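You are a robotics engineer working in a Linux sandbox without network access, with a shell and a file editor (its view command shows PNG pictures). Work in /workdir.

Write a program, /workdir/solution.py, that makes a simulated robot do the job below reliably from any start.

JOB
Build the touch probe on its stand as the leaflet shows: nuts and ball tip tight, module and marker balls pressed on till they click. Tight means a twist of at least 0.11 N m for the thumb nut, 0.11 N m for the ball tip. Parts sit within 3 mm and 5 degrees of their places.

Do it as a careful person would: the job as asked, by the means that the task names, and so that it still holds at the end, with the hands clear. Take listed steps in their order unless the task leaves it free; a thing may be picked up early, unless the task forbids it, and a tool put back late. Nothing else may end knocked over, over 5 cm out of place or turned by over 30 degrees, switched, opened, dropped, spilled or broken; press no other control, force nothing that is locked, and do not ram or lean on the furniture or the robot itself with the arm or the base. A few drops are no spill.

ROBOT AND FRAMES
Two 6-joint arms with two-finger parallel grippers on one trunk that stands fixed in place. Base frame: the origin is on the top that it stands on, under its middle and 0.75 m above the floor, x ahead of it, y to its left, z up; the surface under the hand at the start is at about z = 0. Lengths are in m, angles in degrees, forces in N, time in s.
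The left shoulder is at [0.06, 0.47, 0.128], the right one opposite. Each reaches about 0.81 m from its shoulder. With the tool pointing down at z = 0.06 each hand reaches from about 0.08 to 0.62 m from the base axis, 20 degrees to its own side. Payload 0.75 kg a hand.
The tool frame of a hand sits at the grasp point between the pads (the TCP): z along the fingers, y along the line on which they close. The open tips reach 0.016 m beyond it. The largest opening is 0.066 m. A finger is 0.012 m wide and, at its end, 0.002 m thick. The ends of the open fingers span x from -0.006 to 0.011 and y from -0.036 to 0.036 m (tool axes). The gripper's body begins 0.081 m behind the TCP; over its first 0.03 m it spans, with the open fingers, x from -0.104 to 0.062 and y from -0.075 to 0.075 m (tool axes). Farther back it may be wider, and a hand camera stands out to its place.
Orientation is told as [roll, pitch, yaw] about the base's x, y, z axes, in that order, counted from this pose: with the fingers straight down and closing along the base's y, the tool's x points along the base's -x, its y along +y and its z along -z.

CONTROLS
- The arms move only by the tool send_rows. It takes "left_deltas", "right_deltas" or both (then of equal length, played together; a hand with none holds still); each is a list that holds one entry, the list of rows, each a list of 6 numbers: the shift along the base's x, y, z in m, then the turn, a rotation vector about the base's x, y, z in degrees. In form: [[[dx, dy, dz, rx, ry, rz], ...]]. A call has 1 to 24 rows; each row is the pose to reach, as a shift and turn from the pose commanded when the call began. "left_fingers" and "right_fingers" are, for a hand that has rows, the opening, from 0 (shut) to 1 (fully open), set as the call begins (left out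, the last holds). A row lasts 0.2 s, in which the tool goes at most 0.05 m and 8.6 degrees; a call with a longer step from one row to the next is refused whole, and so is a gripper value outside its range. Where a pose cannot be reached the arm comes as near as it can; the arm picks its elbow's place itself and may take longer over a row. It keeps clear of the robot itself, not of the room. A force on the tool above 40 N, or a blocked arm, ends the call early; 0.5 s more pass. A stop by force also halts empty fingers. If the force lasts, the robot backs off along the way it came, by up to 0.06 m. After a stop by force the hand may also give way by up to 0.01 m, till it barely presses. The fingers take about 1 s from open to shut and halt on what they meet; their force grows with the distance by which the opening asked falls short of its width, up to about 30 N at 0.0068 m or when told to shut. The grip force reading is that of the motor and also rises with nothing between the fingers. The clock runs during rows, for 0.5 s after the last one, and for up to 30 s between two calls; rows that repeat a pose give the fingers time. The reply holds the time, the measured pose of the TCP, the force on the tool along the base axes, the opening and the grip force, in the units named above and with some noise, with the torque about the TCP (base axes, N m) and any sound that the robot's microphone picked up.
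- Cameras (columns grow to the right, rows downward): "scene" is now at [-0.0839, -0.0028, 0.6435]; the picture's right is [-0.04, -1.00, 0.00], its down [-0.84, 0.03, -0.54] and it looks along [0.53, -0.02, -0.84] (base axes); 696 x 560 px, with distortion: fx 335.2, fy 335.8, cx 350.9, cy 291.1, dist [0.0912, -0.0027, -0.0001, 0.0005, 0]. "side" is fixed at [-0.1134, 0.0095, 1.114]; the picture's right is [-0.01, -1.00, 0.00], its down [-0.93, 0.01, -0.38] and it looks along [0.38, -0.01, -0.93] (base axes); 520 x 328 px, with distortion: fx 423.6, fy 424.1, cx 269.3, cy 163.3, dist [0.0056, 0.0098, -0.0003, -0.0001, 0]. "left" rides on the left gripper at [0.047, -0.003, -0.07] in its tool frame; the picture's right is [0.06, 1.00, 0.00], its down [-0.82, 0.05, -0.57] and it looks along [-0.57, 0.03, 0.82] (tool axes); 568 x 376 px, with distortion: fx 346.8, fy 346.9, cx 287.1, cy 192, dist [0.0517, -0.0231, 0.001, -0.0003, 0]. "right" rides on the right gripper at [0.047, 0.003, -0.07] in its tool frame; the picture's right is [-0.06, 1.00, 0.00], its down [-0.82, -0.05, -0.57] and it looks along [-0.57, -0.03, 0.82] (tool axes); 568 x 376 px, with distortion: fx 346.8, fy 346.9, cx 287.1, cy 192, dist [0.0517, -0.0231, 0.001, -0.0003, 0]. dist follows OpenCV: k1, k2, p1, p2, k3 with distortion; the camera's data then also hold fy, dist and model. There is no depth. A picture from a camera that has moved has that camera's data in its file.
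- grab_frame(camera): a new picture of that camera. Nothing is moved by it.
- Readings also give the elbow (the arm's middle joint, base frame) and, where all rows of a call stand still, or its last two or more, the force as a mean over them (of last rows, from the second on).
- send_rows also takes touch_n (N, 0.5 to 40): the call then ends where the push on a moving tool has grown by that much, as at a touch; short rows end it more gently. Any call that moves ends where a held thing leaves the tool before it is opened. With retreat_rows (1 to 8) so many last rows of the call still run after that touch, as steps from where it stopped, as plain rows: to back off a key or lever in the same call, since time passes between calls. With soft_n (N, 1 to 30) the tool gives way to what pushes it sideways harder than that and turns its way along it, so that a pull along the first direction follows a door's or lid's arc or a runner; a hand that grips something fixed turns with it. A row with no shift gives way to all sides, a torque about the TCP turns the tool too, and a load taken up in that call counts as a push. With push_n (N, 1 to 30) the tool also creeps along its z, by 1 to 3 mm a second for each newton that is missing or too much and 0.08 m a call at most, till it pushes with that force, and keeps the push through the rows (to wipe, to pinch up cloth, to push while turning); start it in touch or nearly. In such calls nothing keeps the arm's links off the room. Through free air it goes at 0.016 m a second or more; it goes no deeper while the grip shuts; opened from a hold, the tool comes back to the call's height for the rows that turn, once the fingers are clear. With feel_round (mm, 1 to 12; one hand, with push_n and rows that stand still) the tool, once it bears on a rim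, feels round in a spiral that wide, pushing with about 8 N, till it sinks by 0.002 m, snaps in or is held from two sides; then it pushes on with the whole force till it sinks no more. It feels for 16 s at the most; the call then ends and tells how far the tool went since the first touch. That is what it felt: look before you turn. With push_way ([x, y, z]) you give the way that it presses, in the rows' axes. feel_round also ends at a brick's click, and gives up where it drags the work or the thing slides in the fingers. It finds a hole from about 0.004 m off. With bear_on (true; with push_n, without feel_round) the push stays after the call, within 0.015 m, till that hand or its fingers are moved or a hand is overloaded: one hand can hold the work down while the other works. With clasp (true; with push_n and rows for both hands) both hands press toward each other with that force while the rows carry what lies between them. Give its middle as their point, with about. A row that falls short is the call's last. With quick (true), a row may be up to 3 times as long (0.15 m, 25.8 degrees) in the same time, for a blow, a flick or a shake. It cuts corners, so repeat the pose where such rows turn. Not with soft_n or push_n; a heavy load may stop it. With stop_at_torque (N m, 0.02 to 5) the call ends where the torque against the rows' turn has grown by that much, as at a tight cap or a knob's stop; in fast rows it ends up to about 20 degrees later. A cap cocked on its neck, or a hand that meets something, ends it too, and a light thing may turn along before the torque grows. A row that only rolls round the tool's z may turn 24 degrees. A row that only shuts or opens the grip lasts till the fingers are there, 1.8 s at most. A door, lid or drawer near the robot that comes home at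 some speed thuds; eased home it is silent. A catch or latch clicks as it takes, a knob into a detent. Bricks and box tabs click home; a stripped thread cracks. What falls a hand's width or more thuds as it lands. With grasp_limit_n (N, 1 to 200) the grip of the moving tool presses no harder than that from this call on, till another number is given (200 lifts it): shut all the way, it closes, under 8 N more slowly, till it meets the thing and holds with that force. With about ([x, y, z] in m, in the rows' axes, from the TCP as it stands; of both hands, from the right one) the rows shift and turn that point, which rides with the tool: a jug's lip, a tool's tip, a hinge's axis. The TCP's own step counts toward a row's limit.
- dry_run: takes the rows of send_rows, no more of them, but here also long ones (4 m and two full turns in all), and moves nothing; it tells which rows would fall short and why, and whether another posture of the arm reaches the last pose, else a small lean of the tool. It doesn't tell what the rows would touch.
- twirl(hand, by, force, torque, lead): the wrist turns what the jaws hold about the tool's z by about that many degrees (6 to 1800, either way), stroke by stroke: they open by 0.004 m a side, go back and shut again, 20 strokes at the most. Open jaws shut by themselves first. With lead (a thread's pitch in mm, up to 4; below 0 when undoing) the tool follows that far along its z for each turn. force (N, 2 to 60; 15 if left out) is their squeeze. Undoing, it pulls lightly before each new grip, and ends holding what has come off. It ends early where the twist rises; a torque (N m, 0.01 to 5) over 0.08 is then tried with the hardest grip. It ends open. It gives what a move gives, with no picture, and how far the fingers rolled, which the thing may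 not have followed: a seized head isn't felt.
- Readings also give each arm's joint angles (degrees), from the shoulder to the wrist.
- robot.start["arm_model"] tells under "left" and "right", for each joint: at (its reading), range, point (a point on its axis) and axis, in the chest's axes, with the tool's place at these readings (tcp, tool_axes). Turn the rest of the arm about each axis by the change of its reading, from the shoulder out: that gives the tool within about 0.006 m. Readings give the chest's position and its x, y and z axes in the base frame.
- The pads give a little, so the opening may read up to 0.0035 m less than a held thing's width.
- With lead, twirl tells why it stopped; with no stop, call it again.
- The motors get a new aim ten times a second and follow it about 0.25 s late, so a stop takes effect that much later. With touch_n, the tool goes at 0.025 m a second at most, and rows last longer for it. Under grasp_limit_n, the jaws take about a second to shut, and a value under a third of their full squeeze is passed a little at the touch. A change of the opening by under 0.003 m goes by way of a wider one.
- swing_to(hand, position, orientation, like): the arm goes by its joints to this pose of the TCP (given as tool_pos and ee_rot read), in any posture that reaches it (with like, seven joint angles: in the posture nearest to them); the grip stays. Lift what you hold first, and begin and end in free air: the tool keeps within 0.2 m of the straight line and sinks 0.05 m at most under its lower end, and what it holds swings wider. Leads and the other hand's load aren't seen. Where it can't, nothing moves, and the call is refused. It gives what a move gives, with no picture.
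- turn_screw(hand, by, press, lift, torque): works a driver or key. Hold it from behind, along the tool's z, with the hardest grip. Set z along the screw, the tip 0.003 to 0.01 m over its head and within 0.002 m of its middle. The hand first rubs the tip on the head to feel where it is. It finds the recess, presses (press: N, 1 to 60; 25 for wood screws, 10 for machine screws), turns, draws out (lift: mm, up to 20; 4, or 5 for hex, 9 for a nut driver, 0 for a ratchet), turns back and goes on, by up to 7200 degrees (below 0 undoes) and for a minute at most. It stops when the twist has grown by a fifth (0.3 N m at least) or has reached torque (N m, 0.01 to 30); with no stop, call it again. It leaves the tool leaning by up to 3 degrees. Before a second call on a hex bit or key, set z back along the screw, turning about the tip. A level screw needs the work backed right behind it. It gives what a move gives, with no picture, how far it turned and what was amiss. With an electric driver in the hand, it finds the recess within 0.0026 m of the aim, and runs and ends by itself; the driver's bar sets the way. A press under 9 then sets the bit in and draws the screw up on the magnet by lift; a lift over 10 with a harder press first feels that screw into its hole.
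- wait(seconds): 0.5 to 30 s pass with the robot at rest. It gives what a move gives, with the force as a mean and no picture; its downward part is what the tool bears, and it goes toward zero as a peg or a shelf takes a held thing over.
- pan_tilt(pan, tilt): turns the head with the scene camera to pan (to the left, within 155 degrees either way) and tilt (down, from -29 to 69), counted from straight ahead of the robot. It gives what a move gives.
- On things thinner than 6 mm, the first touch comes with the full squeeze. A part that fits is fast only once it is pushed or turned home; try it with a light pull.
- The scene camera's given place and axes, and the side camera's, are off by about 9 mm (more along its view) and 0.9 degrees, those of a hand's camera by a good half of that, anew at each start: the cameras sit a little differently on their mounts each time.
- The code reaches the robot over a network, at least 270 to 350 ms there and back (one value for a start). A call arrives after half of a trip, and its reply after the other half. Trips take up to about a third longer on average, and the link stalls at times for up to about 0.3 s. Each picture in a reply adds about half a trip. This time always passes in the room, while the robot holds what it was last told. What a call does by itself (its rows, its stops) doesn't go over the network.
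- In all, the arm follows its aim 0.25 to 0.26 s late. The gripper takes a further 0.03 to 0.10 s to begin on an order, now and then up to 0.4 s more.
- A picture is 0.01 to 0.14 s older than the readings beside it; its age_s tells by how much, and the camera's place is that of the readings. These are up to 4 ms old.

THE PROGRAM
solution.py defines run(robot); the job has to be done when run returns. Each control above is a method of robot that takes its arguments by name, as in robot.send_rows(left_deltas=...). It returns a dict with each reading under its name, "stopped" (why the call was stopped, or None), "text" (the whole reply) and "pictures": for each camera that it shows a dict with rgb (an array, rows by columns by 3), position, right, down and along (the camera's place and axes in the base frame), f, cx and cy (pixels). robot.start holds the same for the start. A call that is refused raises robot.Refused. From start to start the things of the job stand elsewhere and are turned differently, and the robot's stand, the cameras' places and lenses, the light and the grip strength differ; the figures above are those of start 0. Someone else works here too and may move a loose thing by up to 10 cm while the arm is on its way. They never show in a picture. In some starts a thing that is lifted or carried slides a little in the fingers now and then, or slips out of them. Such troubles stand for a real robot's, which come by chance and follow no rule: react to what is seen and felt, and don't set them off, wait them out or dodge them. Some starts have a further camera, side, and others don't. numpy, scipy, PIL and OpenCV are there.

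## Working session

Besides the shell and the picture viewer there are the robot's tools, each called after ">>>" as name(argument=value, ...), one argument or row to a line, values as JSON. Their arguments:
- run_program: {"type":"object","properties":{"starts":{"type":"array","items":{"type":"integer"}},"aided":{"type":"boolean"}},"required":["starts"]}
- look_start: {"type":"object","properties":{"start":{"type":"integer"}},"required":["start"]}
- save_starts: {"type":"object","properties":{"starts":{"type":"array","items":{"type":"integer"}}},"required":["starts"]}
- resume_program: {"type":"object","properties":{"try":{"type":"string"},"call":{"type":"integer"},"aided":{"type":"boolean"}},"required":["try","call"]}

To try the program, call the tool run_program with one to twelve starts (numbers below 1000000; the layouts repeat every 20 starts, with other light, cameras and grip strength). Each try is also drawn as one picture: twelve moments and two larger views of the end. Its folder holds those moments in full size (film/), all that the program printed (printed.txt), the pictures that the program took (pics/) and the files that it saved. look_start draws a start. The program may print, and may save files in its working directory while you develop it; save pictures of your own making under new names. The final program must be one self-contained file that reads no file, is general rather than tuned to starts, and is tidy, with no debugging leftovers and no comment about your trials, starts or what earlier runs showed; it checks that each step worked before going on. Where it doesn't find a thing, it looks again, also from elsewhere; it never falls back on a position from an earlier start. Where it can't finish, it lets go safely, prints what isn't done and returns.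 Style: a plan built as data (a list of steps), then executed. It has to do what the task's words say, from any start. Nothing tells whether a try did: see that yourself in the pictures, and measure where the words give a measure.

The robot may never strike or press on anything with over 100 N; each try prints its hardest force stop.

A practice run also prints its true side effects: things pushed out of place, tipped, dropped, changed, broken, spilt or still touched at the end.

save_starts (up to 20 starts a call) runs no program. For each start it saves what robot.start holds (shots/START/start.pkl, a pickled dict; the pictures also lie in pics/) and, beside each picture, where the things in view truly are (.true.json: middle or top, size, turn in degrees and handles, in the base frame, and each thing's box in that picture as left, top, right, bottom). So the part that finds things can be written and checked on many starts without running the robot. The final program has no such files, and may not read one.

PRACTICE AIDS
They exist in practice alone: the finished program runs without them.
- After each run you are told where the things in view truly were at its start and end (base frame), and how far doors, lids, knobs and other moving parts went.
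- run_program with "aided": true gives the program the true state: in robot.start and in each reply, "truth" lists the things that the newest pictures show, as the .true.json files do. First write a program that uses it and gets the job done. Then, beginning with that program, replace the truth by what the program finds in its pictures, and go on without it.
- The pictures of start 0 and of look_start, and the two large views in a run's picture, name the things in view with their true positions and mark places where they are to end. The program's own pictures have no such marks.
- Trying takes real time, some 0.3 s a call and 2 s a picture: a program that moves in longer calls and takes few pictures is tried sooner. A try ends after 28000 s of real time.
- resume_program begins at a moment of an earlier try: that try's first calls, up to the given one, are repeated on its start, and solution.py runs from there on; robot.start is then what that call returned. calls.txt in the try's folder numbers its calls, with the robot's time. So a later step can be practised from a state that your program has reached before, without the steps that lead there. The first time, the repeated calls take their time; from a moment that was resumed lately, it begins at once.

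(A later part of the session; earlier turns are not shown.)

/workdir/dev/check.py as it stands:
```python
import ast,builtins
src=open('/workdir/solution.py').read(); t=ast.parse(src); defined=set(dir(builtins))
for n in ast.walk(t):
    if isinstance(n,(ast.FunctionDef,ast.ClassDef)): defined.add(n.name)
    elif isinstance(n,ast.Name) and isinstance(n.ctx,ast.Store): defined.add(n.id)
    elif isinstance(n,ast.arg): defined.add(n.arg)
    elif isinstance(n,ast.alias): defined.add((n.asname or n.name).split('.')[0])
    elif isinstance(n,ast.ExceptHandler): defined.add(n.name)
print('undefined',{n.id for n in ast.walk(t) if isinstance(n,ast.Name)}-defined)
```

```bash
cd /workdir && cat src/j_grasp.py src/k_place.py
```

```text
from i_inspect import *

# ---------------------------------------------------------------- picking up

PAD = np.array([2.5, 0, 12])  # the spot between the fingertips that takes hold
HOVER = 40.0
HOPELESS = 38  # the cost of a grasp that is sure to run into something
Grasp = namedtuple("Grasp", "cost grip width arm opening goal", defaults=[None] * 5)
COST = attrgetter("cost")


def awkwardness(world, arm, pose, opening, part, lift=HOVER):
    """How ill a tool pose suits the arm and the things round it."""
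    if pose[2, 2] > -0.5:
        return np.inf
    q, raised = arm.solve(pose), arm.solve(shift(z=lift) @ pose)
    spare = min(arm.linkage.leeway(q), arm.linkage.leeway(raised))
    if spare < 0:
        return np.inf
    balls = arm.balls(q, opening)
    if (balls[:, 2] - balls[:, 3]).min() < -2:
        return np.inf
    gaps = world.gaps(balls, [part])
    return (3 * np.exp(-spare / 10) + np.sum(4 * np.exp(-gaps.clip(-8) / 1.5) + 0.5 * np.exp(-gaps.clip(0) / 8))
            + world.overreach(balls) / 8 + norm(pose[:3, 3] - arm.linkage.shoulder) / 300 + abs(q[5]) / 400)


def fouling(part, pose, opening):
    """How badly the hand would meet the part itself, other than with the fingertips, on its way to a pose."""
    balls = hand_balls(round(opening))
    balls = balls[balls[:, 2] < -3]
    way = (pose, shift(z=20) @ pose, shift(z=45) @ pose, pose @ shift(z=-HOVER))
    gap = (part.distance(np.array([moved(stop, balls[:, :3]) for stop in way])) - balls[:, 3]).min()
    return 4 * np.exp(-max(gap, -8) / 1.5)


@lru_cache(maxsize=None)
def symmetries(kind):
    """The turns after which a kind of part looks the same."""
    spins = [spun(2, angle) for angle in range(0, 360, kind.period or 15)]
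    flip = about(kind.shape.middle, np.r_[0, 0, 0, 180 * Y])
    return spins + [flip @ spin for spin in spins] * kind.reversible


def grips(kind, leans):
    """Ways to hold a kind of part, with the hand leaning from its axis by each of some angles."""
    def spot(hold, lean):
        return hold.spot if abs(lean) < 90 else np.where(Z, kind.shape.middle, hold.spot)

    return [Grasp(abs(wrap(lean, 180)) / 15 + rank, inv(view_pose(spot(hold, lean), hold.direction + side, lean, PAD)),
                  hold.width)
            for lean in leans for rank, hold in enumerate(kind.holds) for side in (-90, 90)[:1 + (kind.period == 120)]]


def end_grips(kind):
    """Ways to hold a lying part by its two ends."""
    return [Grasp(0, inv(shift(*kind.shape.middle) @ spun(0, 90) @ view_pose((0, 0, 0), 0, lean, PAD)), kind.shape.height)
            for lean in range(0, kind.period or 1, 30)]


def best_put(world, part, grasp, goals, lift):
    """Completes a grasp with the easiest way to put the part at one of the goals."""
    cost, goal = min(((cost + awkwardness(world, grasp.arm, goal @ turned @ inv(grasp.grip), grasp.width + 6, part, lift),
                       goal @ turned) for cost, goal in goals for turned in symmetries(part.kind)),
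                     key=lambda put: put[0])
    return grasp._replace(cost=grasp.cost + cost, goal=goal)


def plan_grasp(world, arms, part, ways, goals, lift):
    """The best way to take a part to one of the goals, each of which comes with a cost."""
    kind, best = part.kind, Grasp(np.inf)
    if not kind.period:
        part.pose = frame(part.pose[:3, 3], part.pose[:3, 2], Z if 3 < tilt(part.pose) < 177 else X)

    def take(arm, grasp, turned, room):
        grip, opening = grasp.grip @ turned, grasp.width + room
        cost = grasp.cost + (room < 10) * 1.5 + awkwardness(world, arm, part.pose @ inv(grip), opening, part)
        if cost < HOPELESS:
            cost += fouling(part, part.pose @ inv(grip), opening)
        return Grasp(cost, grip, grasp.width, arm, min(opening, WIDEST))

    takes = [min((take(arm, grasp, turned, room) for turned in symmetries(kind) for room in (14, 7)), key=COST)
             for arm in arms for grasp in ways]
    for grasp in sorted(takes, key=COST):
        if grasp.cost + 1.5 < best.cost:
            best = min(best, best_put(world, part, grasp, goals, lift), key=COST)
    return best


def load_pose(arm):
    arm.load.pose = arm.pose @ arm.grip
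    return arm.load.pose


def height_over(arm, goal):
    return moved(load_pose(arm), arm.load.kind.shape.middle)[2] - moved(goal, arm.load.kind.shape.middle)[2]


def sink(arm, goal, height, stride=15):
    """Lowers the held part till it is at a height over its goal or bears on something; returns its height."""
    for _ in range(16):
        above = height_over(arm, goal)
        if above < height or arm.push > TOUCH:
            break
        arm.lower(np.clip(0.8 * (above - height) - 4, 2.2, stride))
    return height_over(arm, goal)


def pick_up(world, part, grasp):
    """Takes a part and lifts it clear; tells whether the hand has it."""
    arm = grasp.arm
    hover = part.pose @ inv(grasp.grip) @ shift(z=-HOVER)
    world.travel(arm, shift(z=15) @ hover, max(grasp.opening, 44))
    arm.land(hover)
    seen = Thing(part.kind, part.pose)
    _, share = track(seen, arm.look(), doubts(1, 0.5, 1), [other for other in world.parts if other is not part], 5)
    if share < max(0.5 - 0.05 * part.tries, 0.3) or seen.score < LIKELY - 0.1:
        return False
    part.pose = seen.pose
    pose = part.pose @ inv(grasp.grip)
    arm.land(shift(z=15) @ pose, grasp.opening)
    if any(norm(arm.land(pose) * [1, 1, 0.7]) < allowed for allowed in (1.1, 1.4, 2, 3)):
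        arm.set_fingers(0)
        width = arm.opening
        if -5 < width - grasp.width < 3.5:
            arm.load, arm.grip = part, inv(arm.pose) @ part.pose
            arm.grip[1, 3] = grasp.grip[1, 3]
            tops = [other.top for other in world.assembly if norm((other.middle - part.middle)[:2]) < 45]
            arm.back_off((35 + max([part.bottom] + tops) - part.bottom) * Z)
            if arm.opening > min(width, grasp.width) - 3:
                return True
            sink(arm, part.pose, 0, stride=5)
    let_go(arm, grasp.opening)
    return False


def let_go(arm, opening):
    """Opens the hand and draws it back."""
    arm.load = None
    arm.set_fingers(opening)
    arm.back_off(HOVER * unit(Z - arm.pose[:3, 2]))
from j_grasp import *

# ---------------------------------------------------------------- putting in place

SEEN = 0.4  # the share of a thing's edges that has to fit
CLEARANCE = 22.0  # the height over its entry from which a part is lined up


@dataclass(eq=False)
class Seat:
    kind: Kind
    host: Kind  # the part that bears it
    pose: np.ndarray  # its place in the host's frame
    entry: float  # the height over that place at which it begins to go in
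    rest: float = 0  # the height at which it comes to rest before it is fastened
    clicks: bool = False
    stroke: float = 0  # for a thread, the angle by which the hand has room to turn it at a time

    @property
    def lowest(self):
        """The height at which the hand lets go of the part."""
        return 0 if self.clicks else self.rest


def carrying(arm, goal, height):
    """The tool pose that has the held part at a height over a goal."""
    return shift(z=height) @ goal @ inv(arm.grip)


def sight_load(arm, picture):
    """Measures how the part sits in the hand; tells whether it showed."""
    axes = np.kron(np.eye(2), arm.pose[:3, :3])
    pad, fits = moved(arm.pose, PAD), []
    for guesses in (itertools.product((0, -10, 10, -22, 22), (0, -3, 3), [0]),
                    itertools.product((0, -15, 15, -32, 32, -50, 50), [0], (0, 5, 10, 16, 23))):
        for lean, slide, drop in guesses:
            slid = shift(z=-drop) @ about(pad, axes @ [slide, 0, slide / 2, 0, lean, 0]) @ load_pose(arm)
            doubt = axes @ np.diag(np.square([1.2, 0.4, 1.2, 0.5, 4 if lean else 1, 1])) @ axes.T
            motion, _, share = picture.fit([Thing(arm.load.kind, slid)], doubt, reach=8, pivot=pad)
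            fits.append((share - 0.02 * (abs(lean) ** 0.5 + bool(slide) + drop ** 0.5), motion @ slid))
        share, pose = max(fits, key=lambda fit: fit[0])
        if share > SURE:
            break
    if share > LIKELY:
        arm.grip = inv(arm.pose) @ pose
    load_pose(arm)
    arm.load.score = share
    return share > LIKELY


def sight_assembly(world, picture, seat, others=()):
    """Moves the stand with all that is on it, and then a seat's host, to where the picture has them."""
    def fit(start, slack, reach):
        guesses, doubt = [Thing(one.kind, start @ one.pose) for one in things], doubts([slack, slack, 0.7], 0.1, slack / 2)
        change, _, fitting = picture.fit(guesses, doubt, others, reach, moved(start, pivot))
        return fitting, change @ start

    pivot, stand, host = world.place(seat, seat.entry)[:3, 3], world.stand, world.host(seat)
    things = [part for part in world.assembly if part not in others]
    fits = [fit(np.eye(4), slack, reach) for slack, reach in ((1, 5), (3, 14), (6, 28))]
    if max(share for share, _ in fits) < SURE + 0.05:
        turns = [stand.pose @ spun(2, yaw) for yaw in range(-30, 31, 4)]
        fits += [fit(guess.pose @ inv(stand.pose), 3, 12)
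                 for guess in matches(STAND, turns, [picture], 0.35 * norm(picture.eye - pivot), others=others)[:4]]
    stand.score, motion = next(one for one in fits if one[0] > max(share for share, _ in fits) - 0.06)
    if stand.score < SEEN:
        return False
    for thing in things:
        thing.pose = motion @ thing.pose
    if host is not stand:
        play, _, share = picture.fit([host], doubts([0.4, 0.4, 0.02], 0.6 if host.kind is PLATE else 0.02, 0.8),
                                     [*things, *others], 6, host.pose[:3, 3])
        host.pose = play @ host.pose if share > LIKELY else host.pose
    level = about(pivot, np.r_[moved(motion, pivot) - pivot, rotvec(motion) * Z])
    for thing in things:
        thing.pose = level @ inv(motion) @ thing.pose
    return True


def in_place(world, part, seat):
    """Whether a part is in its seat, or on the thread that leads there."""
    home = Thing(part.kind, world.place(seat))
    askew = min(norm(rotvec(inv(home.pose @ turned) @ part.pose)) for turned in symmetries(part.kind))
    offset = part.middle - home.middle
    return norm(offset[:2]) < 2.5 and offset[2] < seat.lowest + 2.2 and askew < 13


def sight_seated(world, arm, part, seat):
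    """Looks at a part from the side; tells whether it is in its place."""
    pose = close_view(world, arm, part, arm.yaw, -10 if part.kind.bulky else -20)
    picture = arm.look() if pose is None else world.look_from(arm, pose)
    sight_assembly(world, picture, seat, [part])
    fits = []
    for height in np.arange(0, min(seat.entry, 12) + 1.5, 1.5):
        guess = Thing(part.kind, world.place(seat, height))
        motion, _, share = picture.fit([guess], doubts([0.2, 0.2, 1], 0.5, 1),
                                       [other for other in world.assembly if other is not part], reach=5)
        fits.append((share, motion @ guess.pose))
    part.score, part.pose = max(fits, key=lambda fit: fit[0])
    return part.score > SEEN and in_place(world, part, seat)


def steady_tilts(kind):
    return [lean for lean in (0, 12, 22, 30, 50, 65) if lean <= kind.steady]


def free_places(world, part, tilts):
    """Poses, each with a cost, in which to set a part down on a level spot with room round it."""
    shape, others = part.kind.shape, [thing for thing in world.parts + world.fixtures if thing is not part]
    spots = np.array(list(itertools.product(range(130, 400, 20), range(-380, 381, 20), [0]))) + world.whim(10) * Y
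    bother = norm(spots - part.middle) / 300
    bother += (shape.size + 60 - np.min([other.distance(spots + 12 * Z) for other in others], 0)).clip(0) / 8
    for thing in (part, world.stand):
        bother += (np.abs(norm(spots - world.nearest_arm(thing.middle).linkage.shoulder) - 400) - 60).clip(0) / 30
    for board in world.boards:
        inside = np.abs(moved(inv(board.pose), spots)[:, :2]).max(1) - BOARD.shape.corners[:, 0].max()
        bother += 10 * (np.abs(inside) < shape.radius + 15)
    return [(bother[i] + lean % 90 / 6, pose) for i in np.argsort(bother)[[0, 6]] for lean in tilts
            for pose in resting_poses(world, part.kind, spots[i], [lean], 30)[::1 + 4 * part.kind.bulky]]


def set_down(world, arm, goal):
    """Sets the held part down on the table."""
    world.travel(arm, carrying(arm, goal, 50))
    arm.land(carrying(arm, goal, 35))
    if sight_load(arm, arm.look()) and awkwardness(world, arm, carrying(arm, goal, 0), arm.opening, arm.load) < 30:
        arm.land(carrying(arm, goal, 5))
    sink(arm, goal, -2, stride=6)
    let_go(arm, arm.opening + 16)


def put_aside(world, arm):
    """Sets the held part down wherever there is room, upright if that can be done."""
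    goals = [(cost + tilt(goal) / 15, goal) for cost, goal in free_places(world, arm.load, (0, 12, 30, 50, 65, 90))]
    set_down(world, arm, best_put(world, arm.load, Grasp(0, arm.grip, arm.opening, arm), goals, HOVER).goal)


def look_past(world, arm, seat):
    """Sights the assembly from beside it, as the held part hides it from above."""
    def outlook(offset):
        shown = [picture.trace(Thing(part.kind, shift(*-offset) @ part.pose), [arm.load]).weights.sum()
                 for part in (world.stand, world.host(seat))]
        return shown[0] * shown[1] / (20 + awkwardness(world, arm, shift(*offset) @ start, arm.opening, arm.load, 0))

    picture, start = arm.look(), arm.pose
    load_pose(arm)
    offsets = [distance * way for distance in (60, 90, 120) for way in heading(np.arange(0, 360, 30))]
    world.travel(arm, shift(*max(offsets, key=outlook)) @ start)
    picture = arm.look()
    load_pose(arm)
    seen = sight_assembly(world, picture, seat, [arm.load])
    world.travel(arm, shift(z=10) @ start)
    return seen


def line_up(world, arm, seat, turned):
    """Holds the part over its place and measures where both are; tells whether it can go in from there."""
    def over(height):
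        return carrying(arm, world.place(seat) @ turned, height)

    part = arm.load
    if part.kind.bulky:
        arm.land(over(seat.entry + CLEARANCE + 10))
        if not look_past(world, arm, seat):
            return False
        arm.land(over(seat.entry + CLEARANCE + 10))
    arm.land(over(seat.entry + CLEARANCE))
    picture = arm.look()
    if not (sight_load(arm, picture) and (part.kind.bulky or sight_assembly(world, picture, seat, [part]))):
        return False
    if awkwardness(world, arm, over(seat.lowest + 1.5), arm.opening, part, seat.entry - seat.lowest) > 20:
        return False
    arm.land(over(seat.entry + 7))
    return True


def click_home(arm, foot):
    """Presses the held part down ever harder; tells whether it clicked."""
    clicked = False
    for _ in range(8):
        arm.press(foot, 3.5)
        clicked = any(sound in str(arm.reply.get("heard")) for sound in ("snap", "click"))
        if clicked or arm.push > 23:
            break
    arm.relax()
    return clicked


def insert(world, arm, seat, turned):
    """Lowers the held part into its place, in some tries; tells whether it went in."""
    world.travel(arm, carrying(arm, world.place(seat) @ turned, seat.entry + CLEARANCE + 12 + 10 * seat.kind.bulky))
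    inside = max(seat.entry - 4, (seat.entry + seat.rest) / 2 + 0.7)
    for attempt in range(9):
        if (attempt % 3 == 0 or seat.clicks) and not line_up(world, arm, seat, turned):
            return False
        goal = shift(*(0.6 * heading(137.5 * attempt) * max(attempt - 1, 0) ** 0.5)) @ world.place(seat) @ turned
        arm.land(carrying(arm, goal, seat.entry - 4), free=False)
        if sink(arm, goal, inside - 2) < inside + 1.5 * seat.clicks:
            sink(arm, goal, seat.rest - 3)
            if not seat.clicks or click_home(arm, arm.grip[:3, 3]):
                return True
    return False
```

```bash
cd /workdir && cat src/l_screw.py src/m_plan.py dev/m_top.py dev/hooks.py dev/sum.py
```

```text
from k_place import *

# ---------------------------------------------------------------- screwing

PITCH = 1.0
TIGHT = 0.14  # newton metres: the twist that is asked for, and some to spare
SNUG = 0.15  # the height over its seat down to which a part is run before any is tightened


def screwing_pose(part, yaw):
    return view_pose(moved(part.pose, part.kind.holds[0].spot), yaw, 0, PAD * Z)


def screwing_stance(world, part, stroke):
    """The arm and the yaw in the middle of a stroke that keep the hand clearest of the rest."""
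    def cost(stance):
        arm, yaw = stance
        roll = abs(arm.solve(screwing_pose(part, yaw))[5]) + stroke / 2
        return max(roll + 10 - JOINT_HIGH[5], 0) + sum(
            awkwardness(world, arm, screwing_pose(part, yaw + end), part.kind.holds[0].width + 8, part, 25)
            for end in (-stroke / 2, stroke / 2))

    inward = (world.stand.middle - part.middle)[:2]
    return min(itertools.product(world.arms, [bearing(inward)] if norm(inward) > 10 else range(0, 360, 10)), key=cost)


def screw(world, part, seat, height, lowest):
    """Turns a part from one height down to a lower one, stroke by stroke.

    Tells whether it is then seen to have come down, and whether it got tight.
    """
    def start():
        part.pose = world.place(seat, max(height, 0))
        return screwing_pose(part, yaw + seat.stroke / 2)

    width, lead, tight = part.kind.holds[0].width, PITCH * seat.stroke / 360, False
    arm, yaw = screwing_stance(world, part, seat.stroke)
    world.travel(arm, shift(z=35) @ start(), width + 9)
    arm.land(shift(z=20) @ start())
    sight_assembly(world, arm.look(), seat, [part])
    arm.land(shift(z=12) @ start())
    arm.land(start())
    arm.relax()
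    for count in range(1, 1 + round((height - lowest) / lead)):
        pace, squeeze = (20, 4) if height > SNUG + 0.4 else (5, 9)
        rows = np.linspace(arm.aim, arm.aim + seat.stroke * ROLL, 1 + round(seat.stroke / pace))
        if not arm.send([arm.aim, *rows], width - squeeze, stop_at_torque=TIGHT):
            tight = "left the tool" not in arm.reply["stopped"] and squeeze > 4
        if tight or arm.opening < width - 4.5:
            break
        height -= lead
        aim = arm.nearest(start()) + arm.sag
        arm.send([np.where(ROLL, arm.aim, aim)] * 2 + [aim], width + 9)
        arm.sag = arm.sag + 0.25 * (arm.nearest(start()) - arm.q)
        if count % 10 == 0:
            sight_assembly(world, arm.look(), seat, [part])
    let_go(arm, width + 9)
    return sight_seated(world, arm, part, seat) and part.pose[2, 3] < world.place(seat, 2.2)[2, 3], tight
from l_screw import *

# ---------------------------------------------------------------- the plan

ATTEMPTS = 24


def make_handy(world, arm, part):
    """Puts a part down elsewhere, or turned, where it will be easier to take."""
    kind = part.kind
    ways = [(grips(kind, range(-130, 131, 10) if kind.bulky else range(-60, 61, 10)), steady_tilts(kind))]
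    if not kind.bulky:
        ways += [(grips(kind, (-140, -130, 130, 140)) if tilt(part.pose) > 125 else end_grips(kind), (90,))]
    grasps = [plan_grasp(world, [arm], part, held, free_places(world, part, tilts), HOVER) for held, tilts in ways]
    grasp = grasps[0] if grasps[0].cost < min(grasps[-1].cost + 15, HOPELESS) else grasps[-1]
    if grasp.cost < HOPELESS and pick_up(world, part, grasp):
        set_down(world, arm, grasp.goal)


def bring(world, part, seat):
    """Takes a loose part to its seat; tells whether it is seen there."""
    goals, lift = [(0, world.place(seat, seat.lowest))], seat.entry - seat.lowest + CLEARANCE + 8
    ways = grips(part.kind, range(-20, 21, 10))
    grasp = plan_grasp(world, world.arms, part, ways, goals, lift)
    arm = grasp.arm if grasp.cost < HOPELESS else world.nearest_arm(part.middle + world.whim(60) * Y)
    yaw = bearing(-(part.pose @ inv(grasp.grip))[:3, 0] if arm is grasp.arm else part.middle - arm.linkage.shoulder)
    if not inspect(world, arm, part, yaw):
        return False
    if in_place(world, part, seat):
        return True
    grasp = plan_grasp(world, [arm], part, ways, goals, lift)
    if grasp.cost > min(13 + 2 * part.tries, 24):
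        make_handy(world, arm, part)
        return False
    if not (pick_up(world, part, grasp) and insert(world, arm, seat, inv(goals[0][1]) @ grasp.goal)):
        return False
    let_go(arm, grasp.width + 8)
    if sight_seated(world, arm, part, seat):
        return True
    world.fallen.add(part.kind)
    return False


def build_in(world, seat, attempt):
    if world.lacking(seat.kind):
        search(world, seat.kind)
        return False
    part = max((part for part in world.loose if part.kind is seat.kind),
               key=lambda part: part.score - 0.1 * part.tries + (norm((part.middle - world.stand.middle)[:2]) < 60))
    part.tries += 1
    if part.tries > 6:
        world.lose(part)
        world.phantoms.append(part)
        return False
    if not bring(world, part, seat):
        return False
    if seat.stroke:
        height = (part.pose - world.place(seat))[2, 3]
        down, _ = screw(world, part, seat, seat.rest if height > seat.rest - 2 else height, SNUG)
        if not down:
            return False
    part.pose, part.seat = world.place(seat), seat
    return True


def tighten(world, seat, attempt):
    part = next(part for part in world.parts if part.seat is seat)
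    down, tight = screw(world, part, seat, SNUG, -2)
    part.pose = world.place(seat)
    return down and tight or attempt > 0


NUTS = [Seat(NUT, STAND, shift(*stud[:2], 74), 10.2, 6.5, stroke=60) for stud in STUDS]
BALL_TIP = Seat(TIP, STAR, shift(z=8), 11, 4.4, stroke=100)
PLAN = [(build_in, Seat(MODULE, STAND, shift(z=30.3), 5.7, 3.3, clicks=True)),
        (build_in, Seat(RING, STAND, shift(z=36), 48)),
        *[(build_in, Seat(CELL, RING, shift(*pocket[:2], 7), 5)) for pocket in POCKETS],
        (build_in, Seat(PLATE, STAND, shift(z=57), 27)),
        *[(build_in, Seat(BUSH, STAND, shift(*stud[:2], 64), 20)) for stud in STUDS],
        *[(build_in, nut) for nut in NUTS],
        *[(tighten, nut) for nut in 2 * NUTS],
        (build_in, Seat(STEM, PLATE, shift(z=19), 63)),
        (build_in, Seat(STAR, STEM, shift(z=55) @ spun(2, 60), 8)),
        (build_in, BALL_TIP),
        (tighten, BALL_TIP),
        *[(build_in, Seat(MARKER, STAR, shift(*pin[:2], 8), 6, 3, clicks=True)) for pin in PINS]]


def free_hands(world):
    """Puts down what a hand still holds after a mishap, and notes what it has lost."""
    for arm in world.arms:
        if arm.load:
            world.fallen.add(arm.load.kind)
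            load_pose(arm)
        if arm.holding:
            tops = [other.top for other in world.assembly if norm((other.middle - arm.load.middle)[:2]) < 60]
            arm.back_off((20 + max([arm.load.bottom] + tops) - arm.load.bottom) * Z)
            put_aside(world, arm)
        elif arm.load:
            world.lose(arm.load)
            let_go(arm, 30)


def find_assembly(world, seat):
    """Looks for the stand from farther off."""
    arm = world.nearest_arm(world.stand.middle + world.whim(100) * Y)
    yaw = bearing(world.stand.middle - arm.linkage.shoulder) + world.whim(70)
    return any(sight_assembly(world, picture, seat) for picture in world.look_at(arm, world.stand.middle, 300, yaw, 10))


def succeeds(world, action, seat, attempt):
    try:
        free_hands(world)
        if world.stand.score < SEEN and not find_assembly(world, seat):
            return False
        return action(world, seat, attempt)
    except (Mishap, world.robot.Refused):
        return False


def run(robot):
    world = World(robot)
    for arm in world.arms:
        world.park(arm)
    if find_stand(world) and calibrate(world):
        carry_out(world, PLAN)


def carry_out(world, plan):
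    for action, seat in plan:
        if not any(succeeds(world, action, seat, attempt) for attempt in range(ATTEMPTS)):
            print("not done:", seat.kind.name)
            break
    for arm in world.busy:
        world.park(arm)
# short plan: plate straight on the flange, then the top parts
_P=list(PLAN)
_P[5][1].pose=shift(z=36); _P[5][1].entry=48
_co=carry_out
def carry_out(w,plan): _co(w,[_P[5]]+[p for p in _P if p[1].kind in(STEM,STAR,TIP,MARKER)])


# ---- development hooks
import pickle,time,traceback,sys
np.set_printoptions(precision=2,suppress=True,linewidth=200)
LOG=[]; STATE={}
def note(*a):
    LOG.append(dict(what='note',n=STATE.get('n'),text=' '.join(str(x) for x in a)))
def brief(p): return np.r_[p[:3,3],tilt(p),bearing(p[:3,0])].round(1)
def snap(w): return dict(parts=[(t.kind.name,t.pose.copy(),t.score,[s for _,s in PLAN].index(t.seat) if t.seat else None) for t in w.parts],boards=[(t.kind.name,t.pose.copy()) for t in w.boards],extra=[(t.kind.name,t.pose.copy()) for t in w.fixtures[3:]],
    arms=[dict(offsets=a.offsets,mount=a.mount,given_mount=a.given_mount,footing=a.footing,aim=a.aim,sag=a.sag,q=a.q,opening=a.opening,casts=a.casts,linkage=dict(a.linkage.__dict__)) for a in w.arms],busy=[a.side for a in w.busy],loads=[(w.parts.index(a.load),a.grip) if a.load in w.parts else None for a in w.arms])
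class Spy:
    def __init__(s,robot): s.robot=robot; s.start=robot.start; s.Refused=robot.Refused; STATE['n']=0
    def __getattr__(s,name):
        def call(**k):
            t=time.time(); r=getattr(s.robot,name)(**k); STATE['n']+=1
            if r.get('truth'): STATE['truth']=r['truth']
            LOG.append(dict(what='call',n=STATE['n'],name=name,k=k,dt=time.time()-t,at=time.time(),r={a:b for a,b in r.items() if a!='pictures'},by=[f.name for f in traceback.extract_stack()[-8:-1]]))
            return r
        return call
_look=Arm.look
def look(s):
    p=_look(s); p.n=STATE['n']
    LOG.append(dict(what='look',n=p.n,side=s.side,png=cv2.imencode('.png',p.rgb)[1],pose=p.pose.copy(),q=p.q,opening=s.opening,tool=s.pose,focal=p.focal,centre=p.centre,lens=p.lens,by=traceback.extract_stack()[-2].name))
    return p
Arm.look=look
def spy_on(name,show):
    f=globals()[name]
    def g(*a,**k):
        r=f(*a,**k); note(name,show(r,*a,**k)); return r
    globals()[name]=g
spy_on('sight_stand',lambda r,p,s,sl:(brief(r[0]),round(r[1],2)))
spy_on('adjust',lambda r,w,s,m:(brief(w.stand.pose),r[:-36].reshape(-1,6).std(0),np.abs(r[-36:]).max().round(1)))
spy_on('sight_fingers',lambda r,a,p:None if r is None else step_between(a.mount,r))
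def run(robot):
    t0=time.time(); spy=Spy(robot)
    try: main(spy)
    except SystemError: print('halt')
    except Exception as e: note('tb',traceback.format_exc(limit=-4)); print('CRASH',repr(e)[:100])
    finally:
        start={k:v for k,v in STATE.get('start',robot.start).items() if k!='pictures'}
        pickle.dump(dict(log=LOG,start=start,world=snap(STATE['world']) if 'world' in STATE else None),open('data.pkl','wb'))
        open('notes.txt','w').write(''.join(f"{l['n']} {l['text']}\n" for l in LOG if l['what']=='note'))
        print('real',round(time.time()-t0),'calls',round(sum(l['dt'] for l in LOG if l['what']=='call')))
_init=World.__init__
def init(s,robot): _init(s,robot); STATE['world']=s
World.__init__=init
def short(k): return k.name.split()[-1]
def true_of(part):
    c=[t for t in STATE.get('truth') or [] if t['name']==part.kind.name]
    if not c: return None
    t=min(c,key=lambda t:norm(1000*np.array(t['centre'])-part.middle)); return (1000*np.array(t['centre'])).round(1),t.get('tilt'),t.get('yaw')
def force(a): return np.array(a.reply[a.side+'_ft_force'])
spy_on('judge',lambda r,w,p,P,k:f"{short(r.kind)} {r.middle} tilt {tilt(r.pose):.0f} score {r.score:.2f} views {len(P)} true {true_of(r)}")
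spy_on('plan_grasp',lambda r,w,arms,p,*a:f"{short(p.kind)} cost {r.cost:.1f}"+(f" {r.arm.side} open {r.opening} lean {180-tilt(r.grip):.0f}" if r.arm else ''))
spy_on('pick_up',lambda r,w,p,g:f"{r} opening {g.arm.opening:.1f} "+(f"grip-plan {step_between(g.grip,g.arm.grip)}" if r else ''))
_sl=sight_load
def sight_load(a,p):
    g=a.grip.copy(); r=_sl(a,p); note('sight_load',round(a.load.score,2),step_between(g,a.grip))
    LOG.append(dict(what='load',n=p.n,kind=a.load.kind.name,before=g,after=a.grip.copy())); return r
_sa=sight_assembly
def sight_assembly(w,p,*x):
    g=w.stand.pose; h=inv(g)@w.host(x[0]).pose; r=_sa(w,p,*x); h2=inv(w.stand.pose)@w.host(x[0]).pose; note('sight_assembly',round(w.stand.score,2),step_between(g,w.stand.pose)[[0,1,2,5]],'stand',brief(w.stand.pose),'host',step_between(h,h2),'now',np.r_[h2[:2,3],rotvec(h2)])
    LOG.append(dict(what='assembly',n=p.n,motion=np.eye(4),things=[(t.kind.name,t.pose.copy()) for t in w.assembly])); return r
spy_on('sink',lambda r,a,g,h,**k:f"to {h:.1f} at {r:.1f} miss {(g[:3,3]-a.load.pose[:3,3])[:2]} askew {rotvec(g@inv(a.load.pose)).round(1)} F {force(a)}")
spy_on('insert',lambda r,*a:r)
spy_on('click_home',lambda r,*a:r)
spy_on('set_down',lambda r,w,a,g:brief(g))
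spy_on('look_around',lambda r,w,p:(p,len(w.parts)))
spy_on('survey',lambda r,w:len(w.parts))
_land=Arm.land
def land(s,*a,**k):
    r=_land(s,*a,**k); LOG.append(dict(what='land',n=STATE['n'],miss=r,k=s.landings,free=k.get('free',True),by=traceback.extract_stack()[-2].name)); return r
Arm.land=land
def stepper(i,f):
    def g(w,seat,k):
        LOG.append(dict(what='step',n=STATE['n'],i=i,world=snap(w))); note('==== step',i,f.__name__,seat.kind.name)
        try: return f(w,seat,k)
        except (Mishap,w.robot.Refused) as e:
            note('!','!'+type(e).__name__,str(e)[:150],[str(a.reply['stopped'])[25:70] for a in w.busy]); raise
    return g
PLAN=[(stepper(i,f),s) for i,(f,s) in enumerate(PLAN)]
_ss=sight_seated
def sight_seated(w,a,part,seat):
    r=_ss(w,a,part,seat); s=step_between(w.place(seat),part.pose).round(1); note('seated',f"{s[2]}{'' if r else '!NO'}",round(part.score,2),s,'true',true_of(part))
    LOG.append(dict(what='thing',n=STATE['n'],kind=part.kind.name,pose=part.pose.copy())); return r
spy_on('screw',lambda r,*a:r)
_succeeds=succeeds
def succeeds(*a):
    try: return _succeeds(*a)
    except SystemError: raise
    except Exception as e:
        STATE['crashes']=STATE.get('crashes',0)+1; note('!','!CRASH',repr(e)[:100],traceback.extract_tb(e.__traceback__)[-1].name)
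        if STATE['crashes']>2: raise
        note('tb',traceback.format_exc(limit=-3))
def restore(robot,s,start):
    r=type('R',(),{})(); r.start=start; w=World(r); w.robot=robot
    kinds={k.name:k for k in list(globals().values())+list(PEGS) if isinstance(k,Kind)}
    for a,x in zip(w.arms,s['arms']):
        a.robot=robot
        for k in ('offsets','mount','given_mount','footing','aim','sag','q','opening','casts'): setattr(a,k,x.get(k,a.sag))
    w.parts=[Thing(kinds[n],p,sc,None if b is None else PLAN[b][1]) for n,p,sc,b in s['parts']]; w.stand=w.parts[0]
    w.boards=[Thing(kinds[n],p) for n,p in s['boards']]; w.fixtures+=[Thing(kinds[n],p) for n,p in s['extra']]
    w.busy={a for a in w.arms if a.side in s['busy']}
    for a,x in zip(w.arms,s['loads']):
        if x: a.load,a.grip=w.parts[x[0]],x[1]
    return w
"""one line per step: python dev/sum.py RUN... [-k kind] [-t (troubled steps only)]"""
import sys,re,glob
args=sys.argv[1:]; kind=None; trouble='-t' in args; args=[a for a in args if a!='-t']
if '-k' in args: i=args.index('-k'); kind=args[i+1]; args=args[:i]+args[i+2:]
num=lambda s:[float(x) for x in re.findall(r'-?\d+\.?\d*(?:e[-+]\d+)?',s)]
for run in sorted(sum([glob.glob('/workdir/runs/'+a+'*') for a in args],[])):
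    rows=[]; last=None; plan=''
    if not glob.glob(run+'/notes.txt'): continue
    for l in open(run+'/notes.txt'):
        w=l.split()
        if len(w)<2 or not w[0].isdigit(): continue
        if w[1]=='====':
            if w[3]!=last: rows.append([f"{run.split('start')[-1]}:{w[0]} {w[-1]}{'*' if w[4]=='tighten' else ''}"])
            else: rows[-1].append(f'|{w[0]}')
            last=w[3]; continue
        if not rows: continue
        r=rows[-1]
        if w[1]=='plan_grasp': plan=f"{w[5][0].upper()}{w[9]}/c{w[4]}" if len(w)>5 else 'inf'
        elif w[1]=='judge':
            t,s=num(l.split('tilt')[1])[:2]
            if t>4 or s<.45: r.append(f'j{t:.0f}/{s}')
        elif w[1]=='pick_up': r.append(plan+('' if w[2]=='True' else ' NOPICK'))
        elif w[1]=='sight_load':
            v=num(l)[1:]
            if v[0]<.4 or abs(v[1])>2 or abs(v[3])>2 or abs(v[5])>3: r.append(f'(f{v[0]} x{v[1]:.0f} z{v[3]:.0f} r{v[5]:.0f})')
        elif w[1]=='sight_assembly':
            v=num(l)[1:]
            if v[0]<.45 or max(map(abs,v[1:3]))>2.5: r.append(f'(A{v[0]} {v[1]:.0f},{v[2]:.0f})')
        elif w[1]=='sink':
            if not(r[-1]==w[5]): r.append(w[5])
        elif w[1]=='click_home': r.append('click' if w[2]=='True' else 'noclick')
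        elif w[1]=='insert': r.append('in' if w[2]=='True' else 'FAIL')
        elif w[1]=='seated': r.append(f'[{w[2]}/{w[3]}]')
        elif w[1] in('set_down','look_around','survey'): r.append(w[1])
        elif w[1]=='!': r.append(' '.join(w[2:])[:6 if 'stride' in l else 90])
    for r in rows:
        s=' '.join(r)
        if (kind is None or kind in r[0]) and (not trouble or re.search(r'\||\(|noclick|!',s)): print(s[:int(1500)])
```

```bash
cd /workdir && python build.py dev/m_top.py && python dev/check.py; cat src/h_survey.py src/i_inspect.py
```

```text
2003 lines
undefined set()
from g_calibrate import *

# ---------------------------------------------------------------- finding the parts

SURVEY = (  # where the left hand looks (x, y) and with which yaw; the right hand mirrors it
    (210, 50, -80), (480, 50, -50), (350, 150, -80), (500, 260, -60), (220, 260, -100), (350, 380, -80),
    (220, 480, -100), (360, 560, -80), (500, 480, -50), (500, 550, 50), (360, 480, 80), (220, 550, 90),
    (220, 320, 90), (360, 260, 70), (510, 350, 30), (490, 120, -10), (210, 90, 20))
TABLE = np.stack(np.meshgrid(np.arange(640.0, 64, -1), np.arange(680.0, -680, -1), [0.0], indexing="ij"), -1)[:, :, 0]
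SIGNAL_COLOURS = {MODULE: GREEN, STEM: RED, BUSH: TEAL, NUT: BRASS}
LOOK_ALIKES = (TIP, CELL, MARKER)
ASKEW = (30, 60, 120, 150)  # tilts of a part that has fallen against something
LIKELY, SURE = 0.3, 0.5  # scores of a match that is worth a closer look, and of one that leaves no doubt


def table_map(pictures, images, height, steepness):
    """Lays images, one for each picture, on the table; the greater the steepness, the more steep views count."""
    total, weight = 0, np.zeros(TABLE.shape[:2], np.float32)
    coarse = cv2.resize(TABLE, None, fx=0.125, fy=0.125, interpolation=cv2.INTER_AREA) + height * Z
    for picture, image in zip(pictures, images):
        share = ((picture.eye[2] - height) / norm(coarse - picture.eye)) ** steepness
        pixels, share = (cv2.resize(layer.astype(np.float32), weight.shape[::-1])
                         for layer in (picture.pixels(coarse), share))
        share *= cv2.remap(picture.clear, pixels, None, cv2.INTER_NEAREST)
        laid = cv2.remap(image, pixels, None, cv2.INTER_LINEAR, borderMode=cv2.BORDER_REPLICATE)
        total, weight = total + np.atleast_3d(laid) * share[..., None], weight + share
    return total / (weight[..., None] + 1e-30), weight > 1e-9


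def overview(pictures):
    """A picture of the table as from far above, put together from the given ones."""
    image, seen = table_map(pictures, [picture.smooth for picture in pictures], 8, 20)
    picture = Picture(dict(rgb=image.clip(0, 255), f=10000, cx=0, cy=0), frame(TABLE[0, 0] + 10008 * Z, -Z, -Y))
    picture.smooth, picture.clear = image, cv2.erode(seen.astype(np.uint8), np.ones((5, 5), np.uint8))
    return picture


def oddness(picture):
    """How much each pixel differs from its surroundings."""
    small = cv2.resize(picture.smooth.clip(0, 255).astype(np.uint8), None, fx=0.25, fy=0.25)
    usual = cv2.resize(cv2.medianBlur(small, 13), picture.clear.shape[::-1])
    return np.minimum(np.abs(picture.smooth - usual).max(2), 60) / 60


def peaks(response, least, count):
    """The places on the table where a response is greatest."""
    response = cv2.GaussianBlur(response.astype(np.float32), (0, 0), 4)
    rows, columns = np.nonzero((response >= cv2.dilate(response, np.ones((15, 15), np.uint8))) & (response > least))
    return TABLE[rows, columns][np.argsort(-response[rows, columns])[:count]]


def resting_poses(world, kind, point, tilts=None, step=20):
    """Poses in which a kind of thing may rest, with its middle over a point."""
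    poses = []
    for lean in tilts or kind.rests:
        if lean % 180:
            turns = [spun(2, yaw) @ spun(1, lean) @ spun(2, spin)
                     for yaw in range(0, 180 if kind.reversible and lean == 90 else 360, step)
                     for spin in range(0, kind.period or 1, 90 if kind.period == 180 else 20)]
        else:
            turns = [spun(2, yaw) @ spun(1, lean)
                     for yaw in np.arange(0, kind.period or 1, min(15, 300 / kind.shape.radius))]
        for rotation in turns:
            thing = Thing(kind, rotation)
            poses.append(shift(*(point - thing.middle)[:2], world.floor(point) - thing.bottom) @ rotation)
    return poses


def best_views(world, pictures, point, size, count=3):
    """The pictures that show a place best: near, whole, and from different sides."""
    around = point + size * np.r_[heading(np.arange(0, 360, 60)), [Z]] + (world.floor(point) + 8) * Z
    shown = {picture: picture.shows(around, world.assembly).mean() for picture in pictures}
    chosen = []
    for _ in range(count):
        def merit(picture):
            apart = min([angle_between(picture.eye - point, other.eye - point) for other in chosen] + [35])
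            return shown[picture] ** 3 * (apart + 8) * (min(angle_between(picture.eye - point, Z), 30) + 25) \
                * picture.scale(point) ** 1.5
        left = [picture for picture in pictures if picture not in chosen and shown[picture] > 0.6]
        chosen += sorted(left, key=merit)[-1:]
    return chosen


def overlaps(thing, others, slack=12):
    """Whether a thing takes up the room of another, give or take some slack in height."""
    core = moved(thing.pose, 0.5 * (thing.kind.shape.corners[::4] + thing.kind.shape.middle))
    return any(other.distance(core + (other.middle - thing.middle).clip(-slack, slack) * Z).min() < 0 for other in others)


def large_things(world, above, kind):
    """The best match for a large, flat kind of thing in each stretch of the table."""
    return [matches(kind, resting_poses(world, kind, np.array([340, y, 0]), [0])[::1 + 5 * (kind in (RING, PLATE))],
                    [above], 270 - 0.75 * kind.shape.radius)[0] for y in range(-440, 441, 220)]


def find_boards(world, pictures, above):
    for board in sorted(large_things(world, above, BOARD), key=lambda board: -board.score):
        if board.score > 0.42 and not overlaps(board, world.boards):
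            board.pose = above.fit([board], np.diag([9, 9, 1e-4, 1e-4, 1e-4, 4]))[0] @ board.pose
            turns = [board.pose @ spun(2, yaw) for yaw in range(0, 360, 90)]
            near = best_views(world, pictures, board.middle, 90, 4) or [above]
            world.fixtures.append(max((matches(kind, turns, near, 3, play=0.8)[0] for kind in PEGS),
                                      key=lambda pegs: pegs.score))
            world.boards.append(board)


def plausibility(world, thing):
    """A factor for a match's score, by how likely a part is to be found so."""
    fallen, lean = thing.kind in world.fallen, tilt(thing.pose)
    mistaken = sum(thing.kind is phantom.kind and norm(thing.middle - phantom.middle) < 20 for phantom in world.phantoms)
    return ((1 if lean < 10 else 0.92 if fallen or lean < 100 else 0.7) * 0.85 ** min(mistaken, 3)
            * (0.9 if world.overreach(np.r_[thing.middle, 0][None]) else 1))


def find_parts(world, pictures, above):
    """Adds to the world those parts that it lacks and the pictures show."""
    def places(kind, thorough):
        if kind in SIGNAL_COLOURS:
            layer = above.layers[SIGNAL_COLOURS[kind] + 2].astype(np.float32)
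            points = peaks(layer - cv2.morphologyEx(layer, cv2.MORPH_OPEN, np.ones((41, 41))), 30, 16)
        else:
            points = peaks(odd, 0.15, 200) if thorough or not kind.bulky else []
        points = [point for point in points if world.overreach(np.r_[point, 0][None]) < 90
                  and min(thing.distance(point + 10 * Z) for thing in world.parts + world.fixtures[:3]) > 3]
        return points + [thing.middle * [1, 1, 0] for thing in (large_things(world, above, kind) if kind.bulky else [])]

    def on_stand(kind):
        """Places on the stand and close beside it."""
        across = np.arange(-4, 5) * 1.6 * reach(kind)
        grid = np.array(list(itertools.product(across, across, [0])))
        return moved(world.stand.pose, grid[norm(grid) < 80 + kind.shape.size]) * [1, 1, 0]

    def reach(kind):
        return np.clip(0.8 * kind.shape.size, 13, 20)

    def recognise(kind, point, tilts):
        views = best_views(world, pictures, point, 0.8 * kind.shape.radius, 4)
        if len(views) < 2:
            return []
        near = [other for other in world.parts if norm((other.middle - point)[:2]) < 150]
        poses = resting_poses(world, kind, point, tilts, 20 if len(tilts) < 4 else 30)
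        found = matches(kind, poses[::1 + 4 * (kind in (RING, PLATE))], views, reach(kind), (-8, -4, 0, 4, 8), near, 0.8)
        for thing in found[:10]:
            thing.score *= plausibility(world, thing)
        return sorted(found[:10], key=lambda thing: -thing.score)[:4]

    def candidates(kind, thorough):
        tilts = kind.rests if thorough and (kind in world.fallen or not kind.bulky) else [0]
        found = [thing for point in places(kind, thorough) for thing in recognise(kind, point, tilts)]
        if thorough and kind in world.fallen:
            found += [thing for point in on_stand(kind) for thing in recognise(kind, point, kind.rests + ASKEW)]
        return found

    odd = table_map(pictures, [oddness(picture) for picture in pictures], 13, 2)[0]
    for thorough in (False, True):
        for kinds in ((RING, PLATE, STAR), SIGNAL_COLOURS, LOOK_ALIKES):
            found = [thing for kind in kinds if world.lacking(kind) for thing in candidates(kind, thorough)]
            for thing in sorted(found, key=lambda thing: -thing.score):
                if thing.score > (LIKELY if thorough else SURE) and world.lacking(thing.kind) \
                        and not overlaps(thing, world.loose) and not overlaps(thing, world.assembly, 0):
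                    world.parts.append(thing)


def survey(world):
    """Looks over the whole table with both hands and finds the loose parts anew."""
    pictures = []
    for arm in sorted(world.arms, key=lambda arm: arm not in world.busy):
        side = np.sign(arm.linkage.shoulder[1])
        for x, y, yaw in SURVEY:
            pictures += world.look_at(arm, np.array([x, side * y, 0]), 300, side * yaw + world.whim(25), 10)
    above = overview(pictures)
    if not world.boards:
        find_boards(world, pictures, above)
    world.parts = world.assembly
    find_parts(world, pictures, above)
from h_survey import *

# ---------------------------------------------------------------- looking closely


def leaning_poses(world, kind, point):
    """Poses in which a kind of thing may lean on a board's edge, with its middle over a point."""
    poses = []
    for board, side in itertools.product(world.boards, (X, Y, -X, -Y)):
        outward = board.pose[:3, :3] @ side
        beyond = (point - board.middle) @ outward - BOARD.shape.corners[:, 0].max()
        if abs(beyond) < kind.shape.radius + 4 and board.distance(point) < kind.shape.radius + 6:
            poses += [about(point + 6 * Z, np.r_[0, 0, 3 - world.floor(point) * 0.7, lean * np.cross(Z, outward)]) @ pose
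                      for lean in ((8,) if kind.bulky else (14, 26, 38))
                      for pose in resting_poses(world, kind, point, [0])]
    return poses


def track(thing, picture, doubt, others, reach):
    """Fits a thing's pose to one more picture; returns the doubt left and the share of its edges that fits."""
    others = [other for other in others if other is not thing]
    thing.pose = matches(thing.kind, [thing.pose], [picture], reach, others=others)[0].pose
    doubt = doubt + doubts(1.5, 0.1)
    motion, doubt, share = picture.fit([thing], doubt, others, reach=4 + thing.kind.shape.size / 15)
    thing.pose = motion @ thing.pose
    thing.score = picture.scores(thing, np.zeros((1, 3)), others)[0]
    return doubt, share


def judge(world, part, pictures, kind):
    """The likeliest pose of a kind of thing in a part's place, from some close pictures."""
    point = part.middle * [1, 1, 0]
    others = [other for other in world.parts if other is not part and norm(other.middle - part.middle) < 150]
    leaning = leaning_poses(world, kind, point)
    families = [(resting_poses(world, kind, point, [lean], 12), 8 if lean else 3 if leaning else 0.4, 1 if lean else 1.15)
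                for lean in kind.rests] + [(leaning, 8, 1.05)] * bool(leaning)
    if kind is MODULE or part.tries > 1:
        families.append((resting_poses(world, kind, point, [12], 45), 8, 1.05))
    if kind in world.fallen or part.tries > 2:
        families += [(resting_poses(world, kind, point, ASKEW, 30), 10, 1), ([part.pose], 10, 1.05)]
    verdicts = []
    for poses, lean_doubt, favour in families:
        for guess in matches(kind, poses, pictures, 9, (-8, -4, 0, 4, 8), others, play=0.6)[:3]:
            doubt, scores = doubts(1.5, lean_doubt, 8), []
            for picture in 2 * pictures:
                doubt, share = track(guess, picture, doubt, others, 2.5)
                scores.append(guess.score)
            guess.score = np.mean(scores[len(pictures):]) * (0.7 if guess.bottom < -6 else 1)
            verdicts.append((favour * guess.score, guess))
    return max(verdicts, key=lambda verdict: verdict[0])[1]


def mistaken(world, part, score, pictures):
    """Whether a part turns out to be one of another kind, which is then noted there."""
    if part.kind in LOOK_ALIKES and score < SURE + 0.05:
        rival = max((judge(world, part, pictures, kind) for kind in LOOK_ALIKES if kind is not part.kind), key=SCORE)
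        if rival.score > score + 0.08:
            if not world.lacking(rival.kind):
                for doubted in sorted((other for other in world.loose if other.kind is rival.kind), key=SCORE)[:1]:
                    world.parts.remove(doubted)
            world.parts += [rival] * bool(world.lacking(rival.kind))
            return True
    return False


def close_view(world, arm, part, yaw, lean):
    screens = [other for other in world.parts if 9 < other.distance(part.middle) < 100]
    return world.viewpoint(arm, part.middle, 135 + 2 * part.kind.shape.size, yaw + world.whim(10), lean, screens)


def inspect(world, arm, part, yaw):
    """Looks closely at a loose part from two sides and notes its pose; forgets it if it isn't there."""
    pictures = []
    for turned in (70, 0, -70, 140):
        pose = close_view(world, arm, part, yaw + turned, 0) if len(pictures) < 2 else None
        if pose is not None and all(angle_between(moved(pose, CAMERA) - part.middle, picture.eye - part.middle) > 20
                                    for picture in pictures):
            pictures.append(world.look_from(arm, pose))
    verdict = judge(world, part, pictures, part.kind) if pictures else part
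    if verdict.score < LIKELY + 0.05 or (pictures and mistaken(world, part, verdict.score, pictures)):
        world.lose(part)
        world.phantoms.append(part)
        return False
    part.pose, part.score = verdict.pose, verdict.score
    return True


def look_around(world, point):
    """Looks for missing parts round a point, with both hands if it is near the stand."""
    near_stand = norm((point - world.stand.middle)[:2]) < 100
    pictures = []
    for arm in sorted(world.arms, key=lambda arm: arm not in world.busy) if near_stand else [world.nearest_arm(point)]:
        for turned in (60, 0, -60) if near_stand else (100, 35, -35, -100):
            yaw = bearing(point - arm.linkage.shoulder) + turned + world.whim(15)
            pictures += world.look_at(arm, point * [1, 1, 0], 320, yaw, 10)
    if pictures:
        find_parts(world, pictures, overview(pictures))


def search(world, kind):
    """Looks for a missing part where it was last seen, or else all over the table."""
    if world.leads:
        look_around(world, world.leads.pop())
    else:
        survey(world)
        world.leads = [world.stand.middle] * bool(world.lacking(kind))
```

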